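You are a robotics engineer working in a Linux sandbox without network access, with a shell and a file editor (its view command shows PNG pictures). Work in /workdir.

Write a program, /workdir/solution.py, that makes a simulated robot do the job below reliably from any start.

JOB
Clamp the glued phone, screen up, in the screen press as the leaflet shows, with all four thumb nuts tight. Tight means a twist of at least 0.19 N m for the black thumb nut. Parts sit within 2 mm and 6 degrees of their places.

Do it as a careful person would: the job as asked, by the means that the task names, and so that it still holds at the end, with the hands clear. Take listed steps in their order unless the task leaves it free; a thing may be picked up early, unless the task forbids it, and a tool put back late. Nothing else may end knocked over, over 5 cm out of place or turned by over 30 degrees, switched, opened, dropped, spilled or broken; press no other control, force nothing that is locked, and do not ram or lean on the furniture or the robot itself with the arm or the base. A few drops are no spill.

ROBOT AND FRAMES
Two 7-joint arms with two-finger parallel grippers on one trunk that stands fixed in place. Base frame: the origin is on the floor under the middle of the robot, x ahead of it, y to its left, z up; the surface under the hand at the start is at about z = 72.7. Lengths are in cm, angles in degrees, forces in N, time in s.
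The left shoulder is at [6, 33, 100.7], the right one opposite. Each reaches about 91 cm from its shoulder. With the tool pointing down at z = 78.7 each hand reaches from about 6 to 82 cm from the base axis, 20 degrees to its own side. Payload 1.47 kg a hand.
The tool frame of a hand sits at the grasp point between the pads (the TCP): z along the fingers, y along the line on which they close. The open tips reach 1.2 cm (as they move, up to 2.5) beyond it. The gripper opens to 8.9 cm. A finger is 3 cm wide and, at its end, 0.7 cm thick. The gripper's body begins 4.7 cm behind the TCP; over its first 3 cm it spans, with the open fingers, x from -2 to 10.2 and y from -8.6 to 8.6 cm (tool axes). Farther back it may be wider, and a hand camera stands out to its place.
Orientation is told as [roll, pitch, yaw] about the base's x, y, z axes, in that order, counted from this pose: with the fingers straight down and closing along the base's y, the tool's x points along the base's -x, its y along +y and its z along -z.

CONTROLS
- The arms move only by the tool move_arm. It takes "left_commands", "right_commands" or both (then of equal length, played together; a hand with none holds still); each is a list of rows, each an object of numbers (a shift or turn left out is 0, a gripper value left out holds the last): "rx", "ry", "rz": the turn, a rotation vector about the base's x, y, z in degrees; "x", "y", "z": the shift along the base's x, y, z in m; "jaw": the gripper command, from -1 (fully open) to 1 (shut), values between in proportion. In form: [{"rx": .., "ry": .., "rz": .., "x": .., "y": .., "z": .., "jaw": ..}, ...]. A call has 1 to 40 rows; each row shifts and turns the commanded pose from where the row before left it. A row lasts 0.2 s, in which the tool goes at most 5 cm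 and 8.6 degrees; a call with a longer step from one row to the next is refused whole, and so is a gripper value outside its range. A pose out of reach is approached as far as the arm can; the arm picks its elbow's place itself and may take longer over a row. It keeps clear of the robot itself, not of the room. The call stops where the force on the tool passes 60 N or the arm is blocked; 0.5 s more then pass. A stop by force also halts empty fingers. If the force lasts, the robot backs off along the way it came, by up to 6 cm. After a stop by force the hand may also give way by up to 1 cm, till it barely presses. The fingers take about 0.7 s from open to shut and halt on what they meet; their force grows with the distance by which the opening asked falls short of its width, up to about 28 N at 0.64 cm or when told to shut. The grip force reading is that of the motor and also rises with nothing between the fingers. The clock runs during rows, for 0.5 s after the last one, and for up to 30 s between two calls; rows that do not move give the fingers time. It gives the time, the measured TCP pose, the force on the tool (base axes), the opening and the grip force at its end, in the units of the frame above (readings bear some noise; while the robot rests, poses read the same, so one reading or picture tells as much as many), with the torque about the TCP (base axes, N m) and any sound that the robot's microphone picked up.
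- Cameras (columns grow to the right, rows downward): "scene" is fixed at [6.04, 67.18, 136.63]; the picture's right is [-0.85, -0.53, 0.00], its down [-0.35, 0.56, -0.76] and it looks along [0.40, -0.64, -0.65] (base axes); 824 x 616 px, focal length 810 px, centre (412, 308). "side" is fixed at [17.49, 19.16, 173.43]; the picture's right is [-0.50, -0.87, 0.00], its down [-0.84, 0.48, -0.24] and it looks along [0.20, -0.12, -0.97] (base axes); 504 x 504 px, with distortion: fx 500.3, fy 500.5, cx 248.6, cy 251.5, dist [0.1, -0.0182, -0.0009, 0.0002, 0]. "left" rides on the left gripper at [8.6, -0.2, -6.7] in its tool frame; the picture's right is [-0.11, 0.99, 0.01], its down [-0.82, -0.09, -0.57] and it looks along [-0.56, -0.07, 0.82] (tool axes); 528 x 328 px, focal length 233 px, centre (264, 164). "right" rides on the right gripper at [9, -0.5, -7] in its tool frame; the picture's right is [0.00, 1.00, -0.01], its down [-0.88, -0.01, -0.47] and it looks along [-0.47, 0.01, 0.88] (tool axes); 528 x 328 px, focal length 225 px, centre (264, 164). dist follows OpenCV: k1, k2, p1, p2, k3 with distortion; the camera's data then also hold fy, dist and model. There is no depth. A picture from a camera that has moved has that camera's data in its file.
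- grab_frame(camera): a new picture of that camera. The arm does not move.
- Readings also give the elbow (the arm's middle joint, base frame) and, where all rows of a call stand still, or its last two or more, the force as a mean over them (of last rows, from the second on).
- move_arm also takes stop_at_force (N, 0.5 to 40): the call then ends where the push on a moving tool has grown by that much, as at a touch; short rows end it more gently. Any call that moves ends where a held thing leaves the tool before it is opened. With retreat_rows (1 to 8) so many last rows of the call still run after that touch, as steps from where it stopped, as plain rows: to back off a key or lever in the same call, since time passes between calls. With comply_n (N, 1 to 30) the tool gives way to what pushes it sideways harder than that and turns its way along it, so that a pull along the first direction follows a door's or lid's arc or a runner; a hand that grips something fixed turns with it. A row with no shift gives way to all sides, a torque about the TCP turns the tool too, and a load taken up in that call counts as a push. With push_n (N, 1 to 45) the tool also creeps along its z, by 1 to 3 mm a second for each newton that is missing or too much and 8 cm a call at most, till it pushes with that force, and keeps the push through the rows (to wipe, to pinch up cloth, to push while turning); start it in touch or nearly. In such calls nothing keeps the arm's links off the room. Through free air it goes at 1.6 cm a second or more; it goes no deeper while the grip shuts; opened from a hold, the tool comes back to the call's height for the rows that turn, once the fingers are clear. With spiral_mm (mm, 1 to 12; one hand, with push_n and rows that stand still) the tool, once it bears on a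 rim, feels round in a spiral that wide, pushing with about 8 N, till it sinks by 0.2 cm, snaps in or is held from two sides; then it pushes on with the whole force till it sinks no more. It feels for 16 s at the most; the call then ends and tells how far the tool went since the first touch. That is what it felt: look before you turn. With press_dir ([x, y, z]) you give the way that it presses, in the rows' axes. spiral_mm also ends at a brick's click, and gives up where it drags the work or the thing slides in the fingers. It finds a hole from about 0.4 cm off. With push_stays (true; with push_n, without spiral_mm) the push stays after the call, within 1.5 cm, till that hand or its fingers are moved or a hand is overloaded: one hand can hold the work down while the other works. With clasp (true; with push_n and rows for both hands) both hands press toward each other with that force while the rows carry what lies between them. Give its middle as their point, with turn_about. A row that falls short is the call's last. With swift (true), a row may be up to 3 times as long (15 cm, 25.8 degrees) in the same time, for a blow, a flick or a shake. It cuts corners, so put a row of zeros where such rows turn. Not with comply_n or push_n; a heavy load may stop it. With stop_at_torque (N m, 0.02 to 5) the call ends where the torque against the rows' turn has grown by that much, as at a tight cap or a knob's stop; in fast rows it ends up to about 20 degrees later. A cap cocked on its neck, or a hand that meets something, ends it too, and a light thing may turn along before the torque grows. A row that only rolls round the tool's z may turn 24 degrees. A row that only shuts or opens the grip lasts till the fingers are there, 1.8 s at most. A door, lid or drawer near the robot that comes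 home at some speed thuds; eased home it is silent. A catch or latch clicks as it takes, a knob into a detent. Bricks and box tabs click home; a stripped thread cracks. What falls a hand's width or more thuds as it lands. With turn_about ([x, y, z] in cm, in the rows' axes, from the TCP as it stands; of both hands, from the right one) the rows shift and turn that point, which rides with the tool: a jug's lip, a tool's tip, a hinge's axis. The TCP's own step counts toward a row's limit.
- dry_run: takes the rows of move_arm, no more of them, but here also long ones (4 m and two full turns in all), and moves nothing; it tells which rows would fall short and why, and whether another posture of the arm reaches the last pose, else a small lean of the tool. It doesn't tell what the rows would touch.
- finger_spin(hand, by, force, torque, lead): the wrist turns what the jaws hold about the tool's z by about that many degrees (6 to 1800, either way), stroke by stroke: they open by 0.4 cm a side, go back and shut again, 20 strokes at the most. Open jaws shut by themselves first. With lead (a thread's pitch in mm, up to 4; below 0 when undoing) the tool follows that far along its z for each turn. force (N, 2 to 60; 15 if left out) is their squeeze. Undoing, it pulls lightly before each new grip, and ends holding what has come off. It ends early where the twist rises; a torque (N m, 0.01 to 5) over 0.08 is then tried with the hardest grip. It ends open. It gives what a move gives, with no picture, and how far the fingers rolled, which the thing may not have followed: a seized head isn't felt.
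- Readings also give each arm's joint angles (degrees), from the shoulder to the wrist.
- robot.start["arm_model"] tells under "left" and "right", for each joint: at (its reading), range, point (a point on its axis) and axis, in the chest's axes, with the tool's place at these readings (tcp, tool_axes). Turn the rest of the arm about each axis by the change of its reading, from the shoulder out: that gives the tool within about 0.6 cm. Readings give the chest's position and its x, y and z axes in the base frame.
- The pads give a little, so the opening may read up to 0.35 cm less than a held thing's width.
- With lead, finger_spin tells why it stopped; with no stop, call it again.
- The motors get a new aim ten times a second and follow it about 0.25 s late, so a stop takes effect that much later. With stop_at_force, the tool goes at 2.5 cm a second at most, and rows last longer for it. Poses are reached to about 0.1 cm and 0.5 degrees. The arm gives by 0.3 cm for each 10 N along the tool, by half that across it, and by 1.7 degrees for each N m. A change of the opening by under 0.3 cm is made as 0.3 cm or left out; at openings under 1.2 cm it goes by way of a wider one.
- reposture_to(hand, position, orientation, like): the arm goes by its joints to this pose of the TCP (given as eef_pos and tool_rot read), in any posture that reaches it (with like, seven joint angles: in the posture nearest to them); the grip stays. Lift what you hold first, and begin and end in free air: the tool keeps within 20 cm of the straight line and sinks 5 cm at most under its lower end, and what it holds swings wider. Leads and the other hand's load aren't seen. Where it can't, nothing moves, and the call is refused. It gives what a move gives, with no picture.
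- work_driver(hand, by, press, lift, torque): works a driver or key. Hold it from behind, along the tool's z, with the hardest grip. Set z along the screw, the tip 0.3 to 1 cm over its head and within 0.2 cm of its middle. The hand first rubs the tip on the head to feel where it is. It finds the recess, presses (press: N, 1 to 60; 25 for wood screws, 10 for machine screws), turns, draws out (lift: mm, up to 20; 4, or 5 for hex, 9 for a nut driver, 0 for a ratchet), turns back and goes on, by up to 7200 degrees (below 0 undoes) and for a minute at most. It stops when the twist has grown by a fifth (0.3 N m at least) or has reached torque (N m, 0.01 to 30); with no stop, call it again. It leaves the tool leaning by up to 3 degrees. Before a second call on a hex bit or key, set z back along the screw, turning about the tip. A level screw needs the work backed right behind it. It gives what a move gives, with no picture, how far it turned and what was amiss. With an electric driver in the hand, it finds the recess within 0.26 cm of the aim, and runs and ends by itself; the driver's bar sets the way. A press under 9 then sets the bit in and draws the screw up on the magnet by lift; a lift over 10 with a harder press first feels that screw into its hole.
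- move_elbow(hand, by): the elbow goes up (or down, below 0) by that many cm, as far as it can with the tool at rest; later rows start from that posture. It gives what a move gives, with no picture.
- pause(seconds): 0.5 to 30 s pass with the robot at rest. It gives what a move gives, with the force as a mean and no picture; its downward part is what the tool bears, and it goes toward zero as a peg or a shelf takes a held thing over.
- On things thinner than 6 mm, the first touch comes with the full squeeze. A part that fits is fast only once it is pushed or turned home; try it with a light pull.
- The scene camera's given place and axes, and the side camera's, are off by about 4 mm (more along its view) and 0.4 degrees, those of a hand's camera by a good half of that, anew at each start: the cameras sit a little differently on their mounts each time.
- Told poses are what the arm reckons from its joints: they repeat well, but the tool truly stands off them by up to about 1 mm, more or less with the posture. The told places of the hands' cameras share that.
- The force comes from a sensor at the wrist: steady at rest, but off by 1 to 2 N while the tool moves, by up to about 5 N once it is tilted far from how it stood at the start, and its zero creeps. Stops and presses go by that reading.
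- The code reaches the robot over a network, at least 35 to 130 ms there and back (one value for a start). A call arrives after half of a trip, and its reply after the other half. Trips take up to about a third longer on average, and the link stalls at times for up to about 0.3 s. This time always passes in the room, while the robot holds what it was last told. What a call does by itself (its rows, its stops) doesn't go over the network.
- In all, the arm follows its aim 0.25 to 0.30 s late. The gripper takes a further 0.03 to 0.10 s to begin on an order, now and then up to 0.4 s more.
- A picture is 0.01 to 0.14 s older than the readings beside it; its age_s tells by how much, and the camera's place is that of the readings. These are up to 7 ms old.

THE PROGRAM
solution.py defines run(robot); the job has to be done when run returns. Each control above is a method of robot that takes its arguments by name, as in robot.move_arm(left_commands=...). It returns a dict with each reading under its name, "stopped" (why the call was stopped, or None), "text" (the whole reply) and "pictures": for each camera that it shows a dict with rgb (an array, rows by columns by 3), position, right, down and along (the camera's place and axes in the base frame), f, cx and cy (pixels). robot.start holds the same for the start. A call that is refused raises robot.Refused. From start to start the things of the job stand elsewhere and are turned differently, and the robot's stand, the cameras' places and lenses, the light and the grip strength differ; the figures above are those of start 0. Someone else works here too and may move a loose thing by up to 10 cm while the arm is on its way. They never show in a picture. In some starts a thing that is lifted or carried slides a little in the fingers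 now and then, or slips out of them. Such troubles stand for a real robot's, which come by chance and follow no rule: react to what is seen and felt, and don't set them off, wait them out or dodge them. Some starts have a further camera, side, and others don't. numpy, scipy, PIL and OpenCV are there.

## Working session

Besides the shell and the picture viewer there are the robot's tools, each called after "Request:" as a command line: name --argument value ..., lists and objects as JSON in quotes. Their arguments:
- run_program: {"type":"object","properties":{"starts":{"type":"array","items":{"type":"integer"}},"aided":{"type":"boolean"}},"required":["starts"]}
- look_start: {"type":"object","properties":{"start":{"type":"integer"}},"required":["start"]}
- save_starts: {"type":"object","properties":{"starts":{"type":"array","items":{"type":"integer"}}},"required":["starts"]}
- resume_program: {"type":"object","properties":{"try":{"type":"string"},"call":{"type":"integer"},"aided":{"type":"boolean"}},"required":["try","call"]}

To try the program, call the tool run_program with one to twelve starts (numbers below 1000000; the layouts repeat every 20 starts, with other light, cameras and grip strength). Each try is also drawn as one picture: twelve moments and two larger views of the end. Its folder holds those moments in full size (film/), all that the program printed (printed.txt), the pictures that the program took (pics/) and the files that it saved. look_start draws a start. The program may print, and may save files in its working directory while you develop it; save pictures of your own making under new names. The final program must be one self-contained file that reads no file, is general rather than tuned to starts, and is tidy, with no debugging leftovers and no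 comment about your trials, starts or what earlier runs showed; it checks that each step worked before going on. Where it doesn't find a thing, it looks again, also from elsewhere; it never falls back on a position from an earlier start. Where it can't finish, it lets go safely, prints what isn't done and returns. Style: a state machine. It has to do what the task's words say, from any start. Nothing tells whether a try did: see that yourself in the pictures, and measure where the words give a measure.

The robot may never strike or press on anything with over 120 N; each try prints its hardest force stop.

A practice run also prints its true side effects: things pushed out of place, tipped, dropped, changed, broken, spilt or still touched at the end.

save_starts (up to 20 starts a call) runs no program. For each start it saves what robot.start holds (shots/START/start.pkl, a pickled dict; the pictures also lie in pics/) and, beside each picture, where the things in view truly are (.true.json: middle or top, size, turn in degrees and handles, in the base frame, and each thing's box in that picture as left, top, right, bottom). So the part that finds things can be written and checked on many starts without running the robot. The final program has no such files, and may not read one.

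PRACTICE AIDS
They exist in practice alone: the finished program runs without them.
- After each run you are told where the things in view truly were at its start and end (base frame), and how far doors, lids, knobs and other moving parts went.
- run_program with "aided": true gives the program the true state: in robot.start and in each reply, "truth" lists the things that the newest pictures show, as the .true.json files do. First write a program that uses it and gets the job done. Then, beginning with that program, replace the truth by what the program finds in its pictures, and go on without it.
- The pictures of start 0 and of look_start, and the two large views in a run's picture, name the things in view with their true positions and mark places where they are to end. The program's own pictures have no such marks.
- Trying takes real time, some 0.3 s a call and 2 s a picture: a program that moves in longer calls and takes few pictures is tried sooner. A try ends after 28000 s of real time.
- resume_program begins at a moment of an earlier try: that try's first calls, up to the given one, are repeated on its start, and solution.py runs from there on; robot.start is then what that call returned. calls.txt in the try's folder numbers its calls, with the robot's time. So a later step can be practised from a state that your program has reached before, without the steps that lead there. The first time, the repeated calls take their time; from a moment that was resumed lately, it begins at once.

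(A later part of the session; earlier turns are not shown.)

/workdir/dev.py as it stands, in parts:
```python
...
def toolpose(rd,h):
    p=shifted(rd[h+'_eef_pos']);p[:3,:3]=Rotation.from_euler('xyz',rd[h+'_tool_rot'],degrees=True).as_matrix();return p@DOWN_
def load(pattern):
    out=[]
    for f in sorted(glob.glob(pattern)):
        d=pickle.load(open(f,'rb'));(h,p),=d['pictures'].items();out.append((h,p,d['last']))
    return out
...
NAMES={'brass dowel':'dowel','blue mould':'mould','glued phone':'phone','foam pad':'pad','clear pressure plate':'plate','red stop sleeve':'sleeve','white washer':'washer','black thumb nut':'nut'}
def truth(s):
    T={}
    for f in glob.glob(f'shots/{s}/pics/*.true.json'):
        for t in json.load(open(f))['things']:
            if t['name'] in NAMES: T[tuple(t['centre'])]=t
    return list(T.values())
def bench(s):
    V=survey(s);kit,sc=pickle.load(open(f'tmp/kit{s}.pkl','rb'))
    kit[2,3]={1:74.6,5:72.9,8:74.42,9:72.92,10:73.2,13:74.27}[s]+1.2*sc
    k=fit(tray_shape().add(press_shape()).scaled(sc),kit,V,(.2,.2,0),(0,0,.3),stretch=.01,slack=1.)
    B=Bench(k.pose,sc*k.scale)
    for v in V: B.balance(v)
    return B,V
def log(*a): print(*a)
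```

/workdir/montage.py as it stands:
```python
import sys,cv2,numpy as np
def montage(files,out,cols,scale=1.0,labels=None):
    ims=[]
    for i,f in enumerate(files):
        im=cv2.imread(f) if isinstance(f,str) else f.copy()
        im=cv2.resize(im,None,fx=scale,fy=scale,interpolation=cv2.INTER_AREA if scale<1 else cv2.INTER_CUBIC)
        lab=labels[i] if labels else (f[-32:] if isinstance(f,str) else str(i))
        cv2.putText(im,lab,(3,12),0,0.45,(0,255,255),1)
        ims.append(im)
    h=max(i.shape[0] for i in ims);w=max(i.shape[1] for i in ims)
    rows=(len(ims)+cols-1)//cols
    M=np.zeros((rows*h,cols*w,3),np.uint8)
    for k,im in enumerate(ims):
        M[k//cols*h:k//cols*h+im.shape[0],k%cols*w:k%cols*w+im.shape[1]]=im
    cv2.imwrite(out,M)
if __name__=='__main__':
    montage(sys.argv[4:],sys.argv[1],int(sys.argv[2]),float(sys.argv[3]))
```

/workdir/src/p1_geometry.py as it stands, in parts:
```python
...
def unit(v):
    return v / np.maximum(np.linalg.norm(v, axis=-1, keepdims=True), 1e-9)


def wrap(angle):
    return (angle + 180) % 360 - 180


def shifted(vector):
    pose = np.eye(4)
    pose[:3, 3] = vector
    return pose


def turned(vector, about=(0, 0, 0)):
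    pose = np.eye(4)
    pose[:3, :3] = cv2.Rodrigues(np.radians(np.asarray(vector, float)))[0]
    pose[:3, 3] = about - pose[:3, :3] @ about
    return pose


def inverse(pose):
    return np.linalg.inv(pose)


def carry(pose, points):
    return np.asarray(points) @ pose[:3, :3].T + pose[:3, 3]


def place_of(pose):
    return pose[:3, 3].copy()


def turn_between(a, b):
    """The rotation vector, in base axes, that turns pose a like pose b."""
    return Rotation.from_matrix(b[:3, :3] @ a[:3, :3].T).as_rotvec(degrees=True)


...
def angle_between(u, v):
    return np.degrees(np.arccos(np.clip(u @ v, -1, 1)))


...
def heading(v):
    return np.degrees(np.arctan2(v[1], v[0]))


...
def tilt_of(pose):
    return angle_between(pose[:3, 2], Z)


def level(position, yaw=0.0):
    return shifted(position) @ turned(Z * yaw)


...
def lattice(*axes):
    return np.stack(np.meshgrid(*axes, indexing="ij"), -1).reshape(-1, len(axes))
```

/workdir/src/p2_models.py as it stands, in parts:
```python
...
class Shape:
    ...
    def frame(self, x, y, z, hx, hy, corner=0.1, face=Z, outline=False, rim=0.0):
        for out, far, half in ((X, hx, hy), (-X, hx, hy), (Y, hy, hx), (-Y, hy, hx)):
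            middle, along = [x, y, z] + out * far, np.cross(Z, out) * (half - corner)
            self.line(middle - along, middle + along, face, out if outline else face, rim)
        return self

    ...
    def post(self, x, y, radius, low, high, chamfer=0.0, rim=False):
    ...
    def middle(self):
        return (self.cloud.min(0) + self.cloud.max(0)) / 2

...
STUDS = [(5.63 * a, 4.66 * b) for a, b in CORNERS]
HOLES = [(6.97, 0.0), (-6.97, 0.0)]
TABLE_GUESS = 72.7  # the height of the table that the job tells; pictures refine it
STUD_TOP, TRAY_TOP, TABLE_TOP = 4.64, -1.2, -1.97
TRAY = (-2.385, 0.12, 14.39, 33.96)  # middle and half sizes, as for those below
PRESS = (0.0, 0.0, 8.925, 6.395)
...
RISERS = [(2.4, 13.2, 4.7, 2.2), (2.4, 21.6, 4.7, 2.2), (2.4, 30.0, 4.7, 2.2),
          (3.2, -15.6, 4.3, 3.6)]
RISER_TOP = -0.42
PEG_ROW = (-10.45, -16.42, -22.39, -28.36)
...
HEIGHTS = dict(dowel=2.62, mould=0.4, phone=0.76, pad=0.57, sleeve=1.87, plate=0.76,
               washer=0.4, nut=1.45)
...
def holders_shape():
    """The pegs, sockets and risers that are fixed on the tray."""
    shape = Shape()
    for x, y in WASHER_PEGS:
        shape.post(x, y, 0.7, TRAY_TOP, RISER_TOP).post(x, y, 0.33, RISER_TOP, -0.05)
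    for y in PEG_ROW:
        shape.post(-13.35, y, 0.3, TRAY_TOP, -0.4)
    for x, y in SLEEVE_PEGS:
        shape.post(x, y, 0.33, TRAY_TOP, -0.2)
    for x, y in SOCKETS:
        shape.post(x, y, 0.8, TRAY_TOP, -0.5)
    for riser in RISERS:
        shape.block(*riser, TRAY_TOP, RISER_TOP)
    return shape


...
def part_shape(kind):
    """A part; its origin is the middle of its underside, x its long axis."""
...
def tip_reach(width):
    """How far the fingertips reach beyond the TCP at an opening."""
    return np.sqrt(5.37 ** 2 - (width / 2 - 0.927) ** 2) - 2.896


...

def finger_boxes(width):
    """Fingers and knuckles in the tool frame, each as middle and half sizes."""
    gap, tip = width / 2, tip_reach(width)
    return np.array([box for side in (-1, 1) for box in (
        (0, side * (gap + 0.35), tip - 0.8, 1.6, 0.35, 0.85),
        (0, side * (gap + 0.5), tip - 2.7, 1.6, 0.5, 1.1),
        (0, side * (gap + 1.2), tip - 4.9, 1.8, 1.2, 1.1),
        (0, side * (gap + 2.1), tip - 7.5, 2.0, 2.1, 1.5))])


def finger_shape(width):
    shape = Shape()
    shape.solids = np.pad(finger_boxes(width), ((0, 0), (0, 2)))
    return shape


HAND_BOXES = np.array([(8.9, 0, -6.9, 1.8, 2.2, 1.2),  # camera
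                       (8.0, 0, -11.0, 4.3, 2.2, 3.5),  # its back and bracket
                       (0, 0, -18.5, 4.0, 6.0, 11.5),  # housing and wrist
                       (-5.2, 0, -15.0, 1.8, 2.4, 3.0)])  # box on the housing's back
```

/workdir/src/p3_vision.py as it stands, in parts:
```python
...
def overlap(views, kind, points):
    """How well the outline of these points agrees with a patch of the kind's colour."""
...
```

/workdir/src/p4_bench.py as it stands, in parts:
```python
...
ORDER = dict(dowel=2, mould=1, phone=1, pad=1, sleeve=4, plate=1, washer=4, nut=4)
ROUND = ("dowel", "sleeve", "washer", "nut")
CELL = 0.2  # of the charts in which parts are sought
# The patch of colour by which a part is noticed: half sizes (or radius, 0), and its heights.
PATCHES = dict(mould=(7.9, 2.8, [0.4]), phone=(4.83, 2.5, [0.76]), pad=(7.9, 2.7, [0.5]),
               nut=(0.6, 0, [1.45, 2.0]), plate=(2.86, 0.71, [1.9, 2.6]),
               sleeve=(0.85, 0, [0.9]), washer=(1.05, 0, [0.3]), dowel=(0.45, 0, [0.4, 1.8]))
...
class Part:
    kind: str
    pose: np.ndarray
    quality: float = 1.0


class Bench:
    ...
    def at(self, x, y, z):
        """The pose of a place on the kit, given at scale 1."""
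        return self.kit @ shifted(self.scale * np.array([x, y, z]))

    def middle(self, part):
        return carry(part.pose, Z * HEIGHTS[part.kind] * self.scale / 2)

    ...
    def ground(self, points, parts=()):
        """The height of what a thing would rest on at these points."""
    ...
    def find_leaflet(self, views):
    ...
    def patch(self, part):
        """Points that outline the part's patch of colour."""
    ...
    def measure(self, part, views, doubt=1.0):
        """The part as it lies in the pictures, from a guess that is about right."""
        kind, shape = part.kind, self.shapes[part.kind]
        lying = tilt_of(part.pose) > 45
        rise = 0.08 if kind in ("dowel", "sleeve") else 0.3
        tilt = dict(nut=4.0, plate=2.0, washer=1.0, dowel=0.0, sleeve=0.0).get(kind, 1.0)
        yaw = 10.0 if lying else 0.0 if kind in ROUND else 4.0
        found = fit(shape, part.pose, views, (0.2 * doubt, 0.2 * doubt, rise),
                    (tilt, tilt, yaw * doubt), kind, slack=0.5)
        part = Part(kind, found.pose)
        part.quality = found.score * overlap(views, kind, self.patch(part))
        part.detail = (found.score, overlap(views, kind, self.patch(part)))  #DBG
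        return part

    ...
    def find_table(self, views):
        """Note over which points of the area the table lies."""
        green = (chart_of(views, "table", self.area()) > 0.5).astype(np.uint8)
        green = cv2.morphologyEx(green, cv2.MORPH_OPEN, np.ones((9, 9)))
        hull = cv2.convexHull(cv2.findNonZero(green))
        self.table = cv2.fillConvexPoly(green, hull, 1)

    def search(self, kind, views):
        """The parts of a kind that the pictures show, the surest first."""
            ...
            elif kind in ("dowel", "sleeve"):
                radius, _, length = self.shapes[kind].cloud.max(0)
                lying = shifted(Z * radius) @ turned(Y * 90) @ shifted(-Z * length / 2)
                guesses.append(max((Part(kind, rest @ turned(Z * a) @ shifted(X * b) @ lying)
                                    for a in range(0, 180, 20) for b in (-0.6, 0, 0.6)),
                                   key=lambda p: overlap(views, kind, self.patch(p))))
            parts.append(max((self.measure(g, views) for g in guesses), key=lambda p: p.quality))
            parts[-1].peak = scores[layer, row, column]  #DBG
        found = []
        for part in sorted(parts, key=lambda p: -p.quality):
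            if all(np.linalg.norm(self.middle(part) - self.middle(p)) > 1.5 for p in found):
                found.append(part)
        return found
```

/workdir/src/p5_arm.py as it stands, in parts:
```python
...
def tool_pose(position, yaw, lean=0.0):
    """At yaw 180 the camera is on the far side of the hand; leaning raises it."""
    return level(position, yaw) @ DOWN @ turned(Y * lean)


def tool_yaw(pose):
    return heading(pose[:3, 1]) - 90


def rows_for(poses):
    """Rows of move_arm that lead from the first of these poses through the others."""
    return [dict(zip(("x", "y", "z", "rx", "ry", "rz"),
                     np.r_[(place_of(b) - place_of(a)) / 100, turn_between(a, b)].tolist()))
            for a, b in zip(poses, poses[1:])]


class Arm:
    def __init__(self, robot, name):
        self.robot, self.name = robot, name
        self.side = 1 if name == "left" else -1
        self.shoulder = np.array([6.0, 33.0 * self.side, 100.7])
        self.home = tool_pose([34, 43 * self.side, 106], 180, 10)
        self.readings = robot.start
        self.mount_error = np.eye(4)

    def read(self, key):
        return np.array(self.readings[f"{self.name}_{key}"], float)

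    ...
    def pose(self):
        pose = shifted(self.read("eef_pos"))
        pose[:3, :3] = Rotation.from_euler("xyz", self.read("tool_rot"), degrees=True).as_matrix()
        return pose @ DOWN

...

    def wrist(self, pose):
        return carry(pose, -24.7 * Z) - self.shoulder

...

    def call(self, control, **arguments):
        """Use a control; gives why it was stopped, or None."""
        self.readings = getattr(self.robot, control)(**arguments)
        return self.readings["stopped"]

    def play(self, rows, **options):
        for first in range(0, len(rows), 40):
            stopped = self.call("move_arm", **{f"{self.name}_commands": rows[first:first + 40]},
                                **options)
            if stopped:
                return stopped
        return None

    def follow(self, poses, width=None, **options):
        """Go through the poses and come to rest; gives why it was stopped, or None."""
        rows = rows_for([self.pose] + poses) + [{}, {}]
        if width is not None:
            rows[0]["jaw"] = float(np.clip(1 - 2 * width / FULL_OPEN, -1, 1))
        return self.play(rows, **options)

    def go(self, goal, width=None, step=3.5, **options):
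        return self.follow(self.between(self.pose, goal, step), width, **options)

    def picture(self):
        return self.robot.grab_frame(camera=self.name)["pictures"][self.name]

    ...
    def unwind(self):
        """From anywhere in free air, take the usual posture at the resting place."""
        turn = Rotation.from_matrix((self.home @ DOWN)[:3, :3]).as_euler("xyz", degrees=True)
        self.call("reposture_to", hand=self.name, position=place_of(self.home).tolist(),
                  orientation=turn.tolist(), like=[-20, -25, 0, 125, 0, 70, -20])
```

```bash
cd /workdir; python - <<'EOF'
p='src/p2_models.py';s=open(p).read()
s=s.replace("4.64, -1.2, -1.97","4.64, -1.335, -2.09").replace("RISER_TOP = -0.42","RISER_TOP = -0.56").replace("HOLES = [(6.97, 0.0), (-6.97, 0.0)]","HOLES = [(6.99, 0.0), (-6.99, 0.0)]\nHOLE_DEPTH = 0.85")
s=s.replace("post(x, y, 0.33, RISER_TOP, -0.05)","post(x, y, 0.33, RISER_TOP, -0.15)")
a=s.index("def finger_boxes(");b=s.index("def finger_shape(")
s=s[:a]+'''def finger_boxes(width, play=0.0):
    """Fingers and knuckles in the tool frame (middles, half sizes), as they open by play."""
    gap, tip = width / 2, tip_reach(width)
    return np.array([(0, side * (gap + hy + play / 4), tip - back, hx, hy + play / 4, hz)
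                     for side in (-1, 1) for back, hx, hy, hz in (
                         (0.8, 1.55, 0.35, 0.8), (2.7, 1.6, 0.5, 1.1),
                         (4.9, 1.7, 1.4, 1.1), (7.5, 1.7, 2.3, 1.5))])


'''+s[b:]
s=s.replace("(-5.2, 0, -15.0, 1.8, 2.4, 3.0)","(-5.4, 0, -12.6, 1.7, 2.2, 2.7)").replace("(0, 0, -18.5, 4.0, 6.0, 11.5),  # housing and wrist","(0, 0, -7.5, 3.2, 5.8, 2.5),  # housing\n                       (0, 0, -20.0, 4.4, 6.2, 10.0),  # wrist")
s=s.replace("HAND_BOXES = np.array(","SKIN = 0.16  # fingertips touch a surface when pictures put them this far above it\nHAND_BOXES = np.array(")
open(p,'w').write(s)

p='src/p5_arm.py';s=open(p).read()
a=s.index("    def wrist(self");b=s.index("    def call(self")
s=s[:a]+'''    def posture(self, pose):
        """With the elbow up: the reach to spare, the wrist's bend and its twist from the middle."""
        axis = pose[:3, 2]
        wrist = place_of(pose) - 24.7 * axis - self.shoulder
        forearm = wrist
        for _ in range(3):
            joint = wrist - 7.6 * unit(forearm - axis * (forearm @ axis))
            span, out = np.linalg.norm(joint), unit(joint)
            droop = np.arccos(min((span ** 2 + 35.2 ** 2 - 29.8 ** 2) / (70.4 * span), 1)) + 0.22
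            forearm = np.cos(droop) * out - np.sin(droop) * unit(Z - out * out[2])
        return min(63.8 - span, span - 18), angle_between(forearm, axis), heading(forearm @ pose[:3, :3])

    def between(self, start, goal, step=3.5, turn=7.5):
        """Poses along a straight way that turns the hand the way its last joint can."""
        spin = wrap(tool_yaw(goal) - tool_yaw(start))
        swing = turn_between(start, turned(-Z * spin) @ goal)
        way, origin = place_of(goal) - place_of(start), place_of(start)

        def poses(spin, count):
            return [shifted(way * s) @ turned(Z * spin * s, origin) @ turned(swing * s, origin)
                    @ start for s in np.linspace(0, 1, count + 1)]

        def worst_twist(spin):
            return np.abs(np.unwrap([self.posture(p)[2] for p in poses(spin, 10)], period=360)).max()

        if abs(spin) > 15 or np.linalg.norm(way) > 15:
            spin = min(spin, spin - 360 * np.sign(spin), key=worst_twist)
        steps = max(np.linalg.norm(way) / step, (abs(spin) + np.linalg.norm(swing)) / turn)
        return poses(spin, int(steps) + 1)[1:]

'''+s[b:]
s=s.replace('''    def picture(self):''','''    def feel(self, goal, force=5.0, step=0.12, **options):
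        """Go slowly toward the goal; tells whether something was met."""
        return bool(self.go(goal, step=step, stop_at_force=force, **options))

    def set_width(self, width):
        self.follow([], width)

    def can_follow(self, poses):
        picks = np.unique(np.linspace(0, len(poses) - 1, 40).round().astype(int))
        rows = rows_for([self.pose] + [poses[i] for i in picks])
        try:
            reply = self.robot.dry_run(**{f"{self.name}_commands": rows})
        except self.robot.Refused:
            return False
        if "every row" not in reply["text"]: log("dry", reply["text"][:300])  #DBG
        return f"{self.name} hand would fall short" not in reply

    def picture(self):''')
s=s.replace("self.home = tool_pose([34, 43 * self.side, 106], 180, 10)","self.home = tool_pose([38, 44 * self.side, 106], 180)").replace("like=[-20, -25, 0, 125, 0, 70, -20]","like=[-20, -35, 0, 135, 0, 75, -20]")
open(p,'w').write(s)
EOF
cat > t10.py <<'EOF'
from dev import *
class R_: start={}
A={h:Arm(R_,h) for h in('left','right')}
for h,p,rd in load('runs/005_start0/r??.pkl')[::2]+load('runs/006_start1/[lr]?.pkl'):
    print(h,np.array(A[h].posture(toolpose(rd,h))),rd[h+'_joint angles'])
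print([j['range'] for j in pickle.load(open('shots/0/start.pkl','rb'))['arm_model']['right']['joints']])
EOF
python t10.py
```

```text
right [ 15.29  55.23 161.61] [28.0, 18.9, 11.3, 106.4, -4.6, 55.3, -158.6]
right [ 14.12  52.08 142.54] [32.9, 24.9, 5.5, 103.3, -2.7, 52.1, -140.6]
right [12.73 55.37 80.95] [42.8, 25.4, -4.3, 99.3, 2.3, 55.3, -82.4]
right [12.77 53.41 51.77] [44.3, 27.5, -7.3, 99.5, 4.2, 53.4, -54.6]
right [ 22.8   25.12 -12.54] [57.1, 10.5, -19.4, 125.4, 1.7, 24.9, 7.1]
right [ 16.52  43.16 -45.08] [60.8, 21.4, -23.7, 109.9, 3.3, 42.6, 36.6]
right [  12.01   60.51 -105.65] [68.1, 28.3, -33.6, 97.4, 6.2, 59.9, 94.2]
right [  14.89   53.24 -156.76] [73.4, 27.8, -42.5, 104.6, 22.2, 56.2, 141.8]
right [17.7  45.4  60.63] [47.0, 10.3, -15.5, 112.4, 24.0, 46.2, -62.9]
right [ 21.9   45.97 111.59] [24.3, 15.6, -17.0, 122.2, 45.1, 48.6, -114.5]
right [ 19.71  47.49 157.58] [32.7, 15.4, -11.1, 117.7, 3.8, 47.4, -160.5]
right [  8.42  38.09 115.17] [47.3, -12.8, -33.4, 156.3, 38.2, 33.3, -108.0]
right [ 12.07  40.17 148.71] [58.4, -9.1, -27.3, 148.4, -6.4, 40.1, -143.8]
left [16.88 28.06 55.59] [-16.8, -24.5, 41.0, 139.7, -2.2, 22.4, 28.6]
left [18.61 27.85 21.99] [-16.0, -14.9, 26.7, 134.9, 0.9, 27.0, 11.1]
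left [18.63 37.32 57.95] [-16.8, 9.7, 55.9, 113.7, -42.4, 41.7, 64.5]
left [16.56 29.49 54.71] [-15.2, -18.0, 43.5, 140.2, -7.3, 25.2, 35.7]
right [ 16.94  27.94 -55.09] [-22.3, -26.6, 46.4, 139.6, 5.7, 22.4, 22.6]
right [ 18.41  27.64 -22.98] [-23.4, -16.5, 33.9, 135.4, 5.5, 26.8, 8.0]
right [ 18.45  37.69 -57.77] [-23.6, 12.9, 64.3, 112.9, -46.6, 44.2, 66.9]
right [ 16.47  28.99 -54.23] [-20.9, -20.1, 49.1, 140.4, -0.4, 24.6, 30.2]Traceback (most recent call last):
  File "/workdir/t10.py", line 6, in <module>
    print([j['range'] for j in pickle.load(open('shots/0/start.pkl','rb'))['arm_model']['right']['joints']])
                               ~~~~~~~~~~~~~~~~~~~~~~~~~~~~~~~~~~~~~~~~~~~~~~~~~~~~~~~~~~~~~~~~~^^^^^^^^^^
KeyError: 'joints'
```

```bash
cd /workdir; python -c "
import pickle
m=pickle.load(open('shots/0/start.pkl','rb'))['arm_model']['right'];print(m['range'] if 'range' in m else m)"
python - <<'EOF'
p='src/p4_bench.py';s=open(p).read()
s=s.replace('''    quality: float = 1.0
''','''    quality: float = 1.0
    seat: int = None  # which of its kind's seats it has or is meant for
''')
s=s.replace('''    def middle(self, part):''','''    def seat(self, kind, number):
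        """The pose in which a part is to end."""
        below = dict(phone=["mould"], pad=["mould", "phone"], plate=["sleeve"],
                     washer=["sleeve", "plate"], nut=["sleeve", "plate", "washer"])
        height = sum(HEIGHTS[other] for other in below.get(kind, ()))
        if kind == "dowel":
            return self.at(*HOLES[number], -HOLE_DEPTH)
        return self.at(*(STUDS[number] if kind in ROUND else (0, 0)), height)

    def entry(self, kind):
        """The height of a part's underside where it first meets what guides it to its seat."""
        dowels = HEIGHTS["dowel"] - HOLE_DEPTH
        return self.at(0, 0, dict(dowel=0, mould=dowels, phone=0.76, pad=dowels).get(kind, STUD_TOP))[2, 3]

    def free_seats(self, kind):
        taken = [part.seat for part in self.fitted if part.kind == kind]
        return [number for number in range(ORDER[kind]) if number not in taken]

    def obstacles(self, but=None):
        clouds = [self.cloud(part) for part in self.fitted + self.loose if part is not but]
        return np.vstack([carry(self.kit, self.fixed.cloud), self.leaflet] + clouds)

    def middle(self, part):''')
s=s.replace('''        found = []
        for part in sorted(parts, key=lambda p: -p.quality):
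            if all(''','''        found = []
        for part in sorted(parts, key=lambda p: -p.quality):
            if part.quality > SURE and all(''')
s=s.replace("part.quality = found.score * overlap(views, kind, self.patch(part))","part.quality = found.score ** 2 * min(overlap(views, kind, self.patch(part)) / 0.7, 1)")
s=s.replace("CELL = 0.2 ","SURE = 0.5  # the quality of a match from which on a part counts as seen\nCELL = 0.2 ")
s+='''    def take_stock(self, views):
        """Find all the parts that are still loose."""
        self.loose = []
        for kind in PATCHES:
            wanted = len(self.free_seats(kind))
            if wanted:
                fitted = [self.middle(part) for part in self.fitted if part.kind in ROUND]
                found = [part for part in self.search(kind, views) if all(
                    np.linalg.norm((self.middle(part) - other)[:2]) > 1.2 for other in fitted)]
                self.loose += found[:wanted]
                log("stock", kind, *[f"{self.middle(p)} t{tilt_of(p.pose):.0f} q{p.quality:.2f}" for p in found])  #DBG


'''
s=s.replace("        return found\n\n\n    def take_stock","        return found\n\n    def take_stock")
open(p,'w').write(s)
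EOF
cat > src/p6_plan.py <<'EOF'
# ---------------------------------------------------------------- planning

WIDTHS = dict(dowel=0.75, mould=5.6, phone=5.56, pad=5.4, sleeve=1.7, plate=1.42, washer=2.09,
              nut=2.8)
# Heights of the fingers' lowest corner above a part's underside, the better first.
TIP_HEIGHTS = dict(dowel=(1.1, 1.6), mould=(-0.15, 0.06), phone=(0.1, 0.3), pad=(0.06,),
                   sleeve=(0.3, 1.0), plate=(1.1,), washer=(-0.2, 0.06), nut=(0.3, 0.85))
PLAY = 1.2  # by so much the fingers open wider than a part
RELAY_COST = 8.0


@dataclass(eq=False)
class Grip:
    tool: np.ndarray  # the tool's pose in the part's frame
    cost: float
    overhang: float  # how far the fingers reach below the upright part


@dataclass
class Move:
    """A part's way from where it lies to its seat, or to a place from where it gets there."""
    cost: float
    arm: Arm
    grip: Grip
    part: Part
    pick: np.ndarray  # poses of the tool
    place: np.ndarray
    seat: int = None


def lying(kind, scale):
    """The pose of a dowel or sleeve on its side, along x, in the frame of the spot under it."""
    return (shifted(Z * WIDTHS[kind] * scale / 2) @ turned(Y * 90)
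            @ shifted(-Z * HEIGHTS[kind] * scale / 2))


def grips_for(kind, scale):
    tip = tip_reach(WIDTHS[kind] * scale) + SKIN
    top = part_shape(kind).cloud[:, 2].max() * scale

    def by_corner(x, height, lean):
        return tool_pose([x, 0, height], 180, lean) @ shifted([1.5 if lean >= 0 else -1.5, 0, -tip])

    tools = []
    for lean, (rank, low) in itertools.product((0, 10, 20, 30), enumerate(TIP_HEIGHTS[kind])):
        slope = max(np.tan(np.radians(lean)), 0.01)
        tool = by_corner(-min(1.5, 0.4 * (top - low) / slope), low, lean)
        for along in (0,) if kind in ROUND else (0, -1.2, 1.2):
            tools.append((shifted(X * along) @ tool, lean / 15 + rank + abs(along)))
    if kind in ("dowel", "sleeve"):
        # Taken with the hand leaning back, a lying part stands once the hand leans far forward.
        end = top / 2 - (0.6 if kind == "dowel" else 0.1)
        for x, lean in ((end, -28), (-1.5, 0), (-0.6, 15), (-0.2, 30)):
            tools.append((inverse(lying(kind, scale)) @ by_corner(x, 0.06, lean), 2 + abs(lean) / 10))
    corners = [[-1.5, 0, tip], [1.5, 0, tip]]
    return [Grip(tool, cost, max(0, 0.05 - carry(tool, corners)[:, 2].min())) for tool, cost in tools]


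def symmetries(kind):
    spins = [turned(Z * a) for a in range(0, 360, 15 if kind in ROUND else 180)]
    if kind in ("dowel", "sleeve"):
        spins += [turned(X * 180, Z * HEIGHTS[kind] / 2) @ spin for spin in spins]
    return spins[:1] if kind == "phone" else spins


def gap_to(boxes, points):
    """The least distance from boxes to points that are given in the boxes' frame."""
    outside = np.maximum(np.abs(points[:, None] - boxes[:, :3]) - boxes[:, 3:], 0)
    return np.sqrt((outside ** 2).sum(2).min(initial=100.0))


def corners_of(boxes):
    return (boxes[:, None, :3] + boxes[:, None, 3:] * lattice(*[(-1, 1)] * 3)).reshape(-1, 3)


class Planner:
    """Chooses hand and grip so that the hand reaches, and stays clear of, everything."""

    def __init__(self, bench, arms, kind):
        self.bench, self.arms, self.kind = bench, arms, kind
        self.grips = grips_for(kind, bench.scale)
        self.width = WIDTHS[kind] * bench.scale

    def crowding(self, tool, obstacles):
        """What it costs that things are near the hand in this pose; infinite if they touch it."""
        fingers = finger_boxes(self.width, PLAY) + [0, 0, SKIN, 0, 0, 0]
        tips, body = carry(tool, corners_of(fingers)), carry(tool, corners_of(HAND_BOXES))
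        local = carry(inverse(tool), obstacles)
        near = (obstacles[:, 2] > tips[:, 2].min() - 0.02) & (np.abs(local[:, 0]) < 3)
        room = min(gap_to(fingers, local[near]),
                   gap_to(HAND_BOXES, local[obstacles[:, 2] > body[:, 2].min() - 1.5]) - 0.3)
        points = np.vstack([tips + 0.1 * Z, body - 0.4 * Z])
        if room < 0.05 or (points[:, 2] < self.bench.ground(points)).any():
            return np.inf
        return 4 * max(0, 0.8 - room)

    def holds(self, pose, but=None, guided=False):
        """For each (arm, grip) that can hold a part in this pose: the cost and the tool's pose.

        A part that is guided may be let go a little above the pose.
        """
        obstacles = self.bench.obstacles(but)
        obstacles = obstacles[np.linalg.norm((obstacles - place_of(pose))[:, :2], axis=1) < 24]
        found = {}
        for grip, spin in itertools.product(self.grips, symmetries(self.kind)):
            tool = shifted(Z * grip.overhang * guided) @ pose @ spin @ grip.tool
            if abs(tool[2, 1]) > 0.25 or tool[2, 2] > -0.4 or tool[2, 0] < -0.52:
                continue
            costs = {arm: self.strain(arm, tool) for arm in self.arms}
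            if min(costs.values()) < np.inf:
                crowding = self.crowding(tool, obstacles)
                for arm, cost in costs.items():
                    if cost + crowding < found.get((arm, grip), (np.inf,))[0]:
                        found[arm, grip] = cost + crowding, tool
        return found

    @staticmethod
    def strain(arm, tool):
        spare, bend, twist = arm.posture(tool)
        if spare < 0.5 or bend < 12 or abs(twist) > 155:
            return np.inf
        return (twist / 130) ** 2 + max(0, 4 - spare) / 3 + max(0, 25 - bend) / 8

    def goals(self):
        """For each (arm, grip): the cost, the tool's pose and the number of the best free seat."""
        found = {}
        for number in self.bench.free_seats(self.kind):
            for key, (cost, tool) in self.holds(self.bench.seat(self.kind, number), guided=True).items():
                if cost < found.get(key, (np.inf,))[0]:
                    found[key] = cost, tool, number
        return found

    def spots(self, part):
        """Poses in which a part can be set down, to be taken anew."""
        bench, kind = self.bench, self.kind
        places = [(x, y) for x in (-5.5, -8.0, -14.5) for y in (-32, -25, -19, -13, 0, 13, 19, 25)]
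        places += [riser[:2] for riser in RISERS]
        rests = [turned(Z * a) for a in range(0, 360 if kind == "phone" else 180, 45)]
        if kind in ("dowel", "sleeve") and tilt_of(part.pose) > 45:
            places = [(0, 0), (-11, 0), (-6.5, 13), (-6.5, 22), (-3.5, -26)] + places[-4:]
            rests = [rest @ lying(kind, bench.scale) for rest in rests]
            rim = [(0.65 - PRESS[2], y) for y in (-2.3, 2.3)]
            rim += [(x, side * (PRESS[3] - 0.65)) for x in (-2, 2) for side in (-1, 1)]
            yield from (bench.at(x, y, 0) for x, y in rim if kind == "dowel")
        elif kind in ROUND:
            rests = rests[:1]
        obstacles, cloud = bench.obstacles(part), bench.shapes[kind].cloud
        box = np.r_[bench.shapes[kind].middle, np.ptp(cloud, axis=0) / 2 + 1.5 * Z][None]
        for (x, y), rest in itertools.product(places, rests):
            pose = bench.at(x, y, 0)
            pose[2, 3] = floor = bench.ground(place_of(pose)[None])[0]
            higher = obstacles[obstacles[:, 2] > floor + 0.05]
            if gap_to(box, carry(inverse(pose @ rest), higher)) > 0.7:
                yield pose @ rest

    def moves(self, part, relays=0):
        """The first moves of the ways that bring a part to a seat with so many stops."""
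        goals = self.goals()
        stops = [self.holds(spot, part) for spot in self.spots(part)] if relays else []
        for _ in range(relays):
            onward, goals = goals, {}
            for holds in stops:
                rest = min((cost + key[1].cost + onward[key][0] for key, (cost, _) in holds.items()
                            if key in onward), default=np.inf)
                for key, (cost, tool) in holds.items():
                    if cost + rest + RELAY_COST < goals.get(key, (np.inf,))[0]:
                        goals[key] = cost + rest + RELAY_COST, tool, None
        return [Move(cost + grip.cost + goals[arm, grip][0], arm, grip, part, tool, *goals[arm, grip][1:])
                for (arm, grip), (cost, tool) in self.holds(part.pose, part).items()
                if (arm, grip) in goals]


EOF
cat > t11.py <<'EOF'
from dev import *
import dev
dev.log=lambda *a:None
class R_: start={}
A=[Arm(R_,h) for h in('left','right')]
for s in map(int,sys.argv[1:]):
    B,V=bench(s);B.find_leaflet(V[::4]);B.find_table(V);B.take_stock(V);print('==',s)
    for kind in ORDER:
        for p in [p for p in B.loose if p.kind==kind]:
            t=time.time();P=Planner(B,A,kind)
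            for r in range(3):
                M=P.moves(p,r)
                if M: break
            if M:
                m=min(M,key=lambda m:m.cost);ln=lambda T:np.degrees(np.arcsin(T[2,0]))
                if r or m.cost>2.5: print(kind,B.middle(p),f't{tilt_of(p.pose):.0f} relays {r} n{len(M)} cost {m.cost:.1f} {m.arm.name} yaw {tool_yaw(m.pick)%360:.0f} lean {ln(m.pick):.0f} -> seat {m.seat} {place_of(inverse(B.kit)@m.place)} yaw {tool_yaw(m.place)%360:.0f} lean {ln(m.place):.0f} {time.time()-t:.1f}s')
            else: print(kind,B.middle(p),'NO PLAN',len(P.holds(p.pose,p)),len(P.goals()))
            n=m.seat if M and m.seat is not None else B.free_seats(kind)[0]
            B.loose.remove(p);B.fitted.append(Part(kind,B.seat(kind,n),seat=n))
EOF
sed -i 's/}\[s\]+1.2\*sc/}[s]+1.335*sc-.15/' dev.py; time python t11.py 1 5 8 9 10 13
```

```text
[[-175.0, 175.0], [-116.0, 118.0], [-175.0, 175.0], [-3.0, 181.0], [-175.0, 175.0], [-95.0, 178.0], [-175.0, 175.0]]
== 1
dowel [81.8  -1.76 75.83] t0 relays 0 n2 cost 4.0 right yaw 206 lean 30 -> seat 1 [-8.24  0.29  3.23] yaw 161 lean 30 0.2s
mould [72.12  8.28 75.55] t1 relays 0 n26 cost 2.5 left yaw 182 lean 21 -> seat 0 [-0.16 -0.    2.7 ] yaw 176 lean 20 0.0s
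phone [71.96 17.33 75.54] NO PLAN 0 40
pad [73.32 25.09 75.5 ] t0 relays 0 n5 cost 2.9 left yaw 175 lean 10 -> seat 0 [-0.11 -0.    3.78] yaw 176 lean 10 0.0s
sleeve [52.53 17.25 74.58] t0 relays 0 n12 cost 2.9 left yaw 161 lean 0 -> seat 3 [-5.78  4.78  3.63] yaw 86 lean 0 0.3s
sleeve [63.17 16.32 75.38] t0 relays 0 n9 cost 3.1 right yaw 221 lean 20 -> seat 1 [-5.78 -5.78  3.29] yaw 266 lean 20 0.3s
sleeve [53.51 21.15 74.61] t0 relays 0 n6 cost 4.4 right yaw 236 lean 10 -> seat 2 [ 5.78 -5.26  3.85] yaw 266 lean 10 0.2s
sleeve [56.67 29.38 75.35] t0 relays 0 n2 cost 6.2 right yaw 236 lean 30 -> seat 0 [5.61 4.15 4.03] yaw 251 lean 30 0.1s
washer [ 60.28 -21.86  75.4 ] t1 relays 0 n10 cost 3.4 right yaw 131 lean 9 -> seat 2 [ 5.43 -4.88  5.6 ] yaw 191 lean 10 0.2s
washer [ 59.32 -34.14  75.45] t0 relays 0 n4 cost 4.1 right yaw 131 lean 20 -> seat 0 [5.89 4.85 5.75] yaw 206 lean 20 0.1s
nut [ 56.47 -41.23  74.46] t1 relays 0 n4 cost 3.0 right yaw 266 lean 19 -> seat 0 [5.1  4.39 6.38] yaw 206 lean 20 0.1s
== 5
dowel [ 73.88 -16.87  72.48] t90 relays 1 n1 cost 20.1 right yaw 347 lean -28 -> seat None [-1.96 -8.32  1.86] yaw 257 lean 62 0.7s
sleeve [54.78  4.08 73.72] t0 relays 0 n14 cost 3.3 left yaw 122 lean 0 -> seat 3 [-5.51  4.56  3.63] yaw 77 lean 0 0.4s
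sleeve [47.71 12.37 72.94] t0 relays 0 n10 cost 3.3 right yaw 227 lean 0 -> seat 0 [5.51 4.56 3.63] yaw 257 lean 0 0.3s
sleeve [50.41 20.95 72.93] t0 relays 0 n10 cost 3.5 right yaw 227 lean 10 -> seat 1 [-5.51 -5.04  3.85] yaw 257 lean 10 0.2s
sleeve [ 41.37 -14.84  72.9 ] t0 relays 0 n7 cost 3.4 right yaw 212 lean 0 -> seat 2 [ 5.51 -4.56  3.63] yaw 257 lean 0 0.2s
washer [ 49.34 -30.33  73.64] t0 relays 0 n12 cost 2.6 right yaw 227 lean 0 -> seat 2 [ 5.51 -4.56  5.26] yaw 182 lean 0 0.3s
washer [ 46.61 -41.67  73.64] t0 relays 0 n8 cost 2.5 right yaw 182 lean 0 -> seat 0 [5.51 4.56 5.26] yaw 197 lean 0 0.2s
== 8
dowel [ 33.45 -51.85  73.91] t90 relays 2 n4 cost 30.2 right yaw 90 lean -0 -> seat None [-6.28 21.26  1.37] yaw 265 lean 0 1.4s
sleeve [43.4   7.35 75.16] t0 relays 0 n14 cost 3.2 left yaw 145 lean 0 -> seat 1 [-5.44 -4.5   3.63] yaw 85 lean 0 0.4s
sleeve [35.2  18.71 74.42] t0 relays 0 n14 cost 3.3 right yaw 235 lean 0 -> seat 3 [-5.44  4.5   3.63] yaw 265 lean 0 0.3s
sleeve [33.66  5.97 74.44] t0 relays 0 n14 cost 3.4 right yaw 235 lean 0 -> seat 0 [5.44 4.5  3.63] yaw 265 lean 0 0.3s
sleeve [57.43 17.25 74.4 ] t0 relays 0 n8 cost 3.6 right yaw 265 lean 20 -> seat 2 [ 5.44 -5.5   3.29] yaw 265 lean 20 0.2s
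washer [ 41.88 -27.85  75.11] t0 relays 0 n16 cost 2.7 right yaw 145 lean -0 -> seat 1 [-5.44 -4.5   5.23] yaw 190 lean 0 0.3s
washer [ 41.3  -33.77  75.06] t0 relays 0 n12 cost 2.9 right yaw 115 lean -0 -> seat 0 [5.44 4.5  5.23] yaw 190 lean 0 0.1s
== 9
mould [51.44 10.24 73.81] t3 relays 0 n42 cost 2.6 right yaw 192 lean 0 -> seat 0 [0.   0.   2.38] yaw 190 lean 0 0.1s
sleeve [41.89 14.14 73.6 ] t0 relays 0 n14 cost 3.2 left yaw 145 lean 0 -> seat 1 [-5.43 -4.49  3.63] yaw 100 lean 0 0.5s
sleeve [62.58 14.12 72.96] t0 relays 0 n9 cost 3.5 left yaw 145 lean 10 -> seat 3 [-5.43  4.97  3.85] yaw 100 lean 10 0.4s
sleeve [62.18 22.34 72.84] t90 relays 0 n1 cost 10.6 right yaw 10 lean -28 -> seat 0 [4.29 6.46 2.61] yaw 130 lean 62 0.2s
== 10
phone [65.3  10.55 74.14] NO PLAN 0 40
sleeve [43.87 -4.27 73.22] t0 relays 0 n14 cost 3.1 left yaw 139 lean 0 -> seat 3 [-5.56  4.6   3.63] yaw 94 lean 0 0.4s
sleeve [46.25 19.74 73.93] t0 relays 0 n14 cost 3.3 right yaw 229 lean 0 -> seat 1 [-5.56 -4.6   3.63] yaw 274 lean 0 0.3s
sleeve [43.83 11.43 73.21] t0 relays 0 n11 cost 3.3 right yaw 229 lean 0 -> seat 2 [ 5.56 -4.6   3.63] yaw 274 lean 0 0.2s
sleeve [76.08 11.93 73.09] t90 relays 1 n1 cost 20.5 left yaw 167 lean 15 -> seat None [ 2.49 29.72  2.44] yaw 229 lean 15 0.4s
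washer [ 56.7  -38.26  73.98] t0 relays 0 n8 cost 2.7 right yaw 139 lean -0 -> seat 0 [5.56 4.6  5.28] yaw 199 lean 0 0.1s
== 13
dowel [ 36.   -43.63  73.69] NO PLAN 4 16
sleeve [39.43 16.19 74.98] t0 relays 0 n14 cost 3.1 left yaw 172 lean 0 -> seat 1 [-5.86 -4.85  3.63] yaw 82 lean 0 0.4s
sleeve [62.6  -8.54 75.09] t0 relays 0 n14 cost 2.7 right yaw 172 lean 0 -> seat 3 [-5.86  4.85  3.63] yaw 262 lean 0 0.4s
sleeve [43.59 23.39 75.02] t0 relays 0 n14 cost 2.9 right yaw 232 lean 0 -> seat 0 [5.86 4.85 3.63] yaw 262 lean 0 0.2s
sleeve [34.39  8.44 74.26] t0 relays 0 n10 cost 2.8 right yaw 232 lean 0 -> seat 2 [ 5.86 -4.85  3.63] yaw 262 lean 0 0.2s
washer [ 39.78 -29.75  75.09] t0 relays 0 n14 cost 2.6 right yaw 127 lean 0 -> seat 3 [-5.86  4.85  5.42] yaw 232 lean 0 0.2s
real	1m26.516s
user	2m15.601s
sys	0m0.387s
```

```bash
cd /workdir; cat > t12.py <<'EOF'
from dev import *
import dev
dev.log=lambda *a:None
class R_: start={}
A=[Arm(R_,h) for h in('left','right')]
for s in (1,5,8,9,10,13):
    B,V=bench(s);B.find_leaflet(V[::4]);B.find_table(V);B.take_stock(V);pickle.dump(B,open(f'tmp/B{s}.pkl','wb'))
for s in range(20):
    T={NAMES[t['name']]:t for t in truth(s)};sc=T['mould']['size'][1]/15.9 if 'mould' in T else 1;out=[]
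    P={k:level(T[k]['centre'],T[k]['yaw']+90) for k in('mould','phone','pad') if k in T}
    for k,o in(('mould','phone'),('phone','pad')):
        if k in P and o in P:
            c=carry(inverse(P[k])@P[o],part_shape(o).cloud*sc)
            out.append(np.array([np.abs(c[np.abs(c[:,0]-a)<1.6,1]).min(initial=9)-WIDTHS[k]*sc/2 for a in(-2,0,2)]))
    print(s,*out)
EOF
python t12.py
cat > t13.py <<'EOF'
from dev import *
class R_: start={}
A=[Arm(R_,h) for h in('left','right')]
for s in (1,8,13):
    B=pickle.load(open(f'tmp/B{s}.pkl','rb'));P=Planner(B,A,'dowel');g=P.grips[-4];O=B.obstacles();print(s)
    for (x,y),a in(((.65-8.925,2.3),0),((2,5.745),270),((-2,5.745),270),((0,5.745),270),((0,5.745),285),((0,-5.745),90)):
        T=B.at(x,y,0)@turned(Z*a)@g.tool;print(x,y,a,[np.array(m.posture(T)) for m in A],round(P.crowding(T,O),2))
EOF
python t13.py
```

```text
0 [2.29 2.15 1.98] [3.12 3.12 3.12]
1 [2.41 2.79 3.27] [2.44 2.33 2.23]
2 [2.72 2.78 2.85] [2.52 2.69 2.86]
3 [2.07 2.07 2.07] [3.58 3.29 3.01]
4 [1.56 1.85 2.44] [3.7  4.16 4.61]
5 [3.87 3.37 2.76] [2.51 2.88 3.34]
6 [3.42 3.45 3.49] [2.16 2.16 2.16]
7 [4.36 4.53 4.7 ] [3.3 3.3 3.3]
8 [2.85 2.64 2.48] [3.89 3.52 3.06]
9 [2.76 2.69 2.63] [2.23 2.37 2.5 ]
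10 [2.36 2.7  3.03] [4.39 4.12 3.85]
11 [2.39 2.59 2.79] [3.   2.51 2.12]
12 [1.98 2.38 2.71] [2.66 2.59 2.51]
13 [2.8  3.14 3.48] [3.67 4.19 4.71]
14 [3.45 3.12 2.85] [2.8  2.46 2.2 ]
15 [3.76 4.   4.24] [3.58 3.03 2.34]
16 [3.33 3.4  3.46] [2.66 2.66 2.66]
17 [1.85 1.99 2.13] [4.6  4.64 4.67]
18 [2.37 2.16 1.94] [3.93 4.32 4.71]
19 [2.24 2.04 1.84] [3.16 3.4  3.63]
1
-8.275 2.3 0 [array([ 18.18,  40.73, 153.1 ]), array([  19.74,   44.92, -152.46])] inf
2 5.745 270 [array([   1.45,   71.  , -120.38]), array([ -19.84,  118.11, -131.73])] inf
-2 5.745 270 [array([   5.05,   67.86, -128.07]), array([ -17.1 ,  119.37, -133.37])] 2.94
0 5.745 270 [array([   3.24,   69.24, -124.55]), array([ -18.45,  118.73, -132.53])] 2.78
0 5.745 285 [array([   8.13,   54.64, -131.3 ]), array([ -12.9 ,  109.42, -124.27])] inf
0 -5.745 90 [array([-22.74, 117.56, 130.9 ]), array([  7.86,  66.87, 133.01])] inf
8
-8.275 2.3 0 [array([ 18.8 ,  54.19, 148.18]), array([   6.1 ,   57.41, -171.77])] 2.86
2 5.745 270 [array([  14.32,   53.93, -141.91]), array([   2.72,  104.5 , -146.79])] inf
-2 5.745 270 [array([  17.38,   53.26, -146.38]), array([   5.02,  101.75, -151.18])] inf
0 5.745 270 [array([  15.86,   53.57, -144.19]), array([   3.88,  103.02, -149.09])] inf
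0 5.745 285 [array([  19.09,   45.09, -152.05]), array([   8.69,   90.81, -148.22])] inf
0 -5.745 90 [array([-22.65, 126.48, 143.18]), array([ 22.37,  69.08, 155.39])] inf
13
-8.275 2.3 0 [array([ 17.61,  52.56, 160.5 ]), array([  15.16,   57.52, -161.59])] 2.76
2 5.745 270 [array([  15.62,   62.43, -143.93]), array([  -6.77,  124.1 , -141.07])] inf
-2 5.745 270 [array([  19.27,   61.44, -148.48]), array([  -4.63,  125.55, -143.65])] inf
0 5.745 270 [array([  17.45,   61.9 , -146.24]), array([  -5.68,  124.82, -142.33])] inf
0 5.745 285 [array([  21.93,   53.55, -152.22]), array([  -1.05,  114.84, -136.01])] inf
0 -5.745 90 [array([-13.09, 122.73, 138.33]), array([ 20.25,  61.95, 155.84])] inf
```

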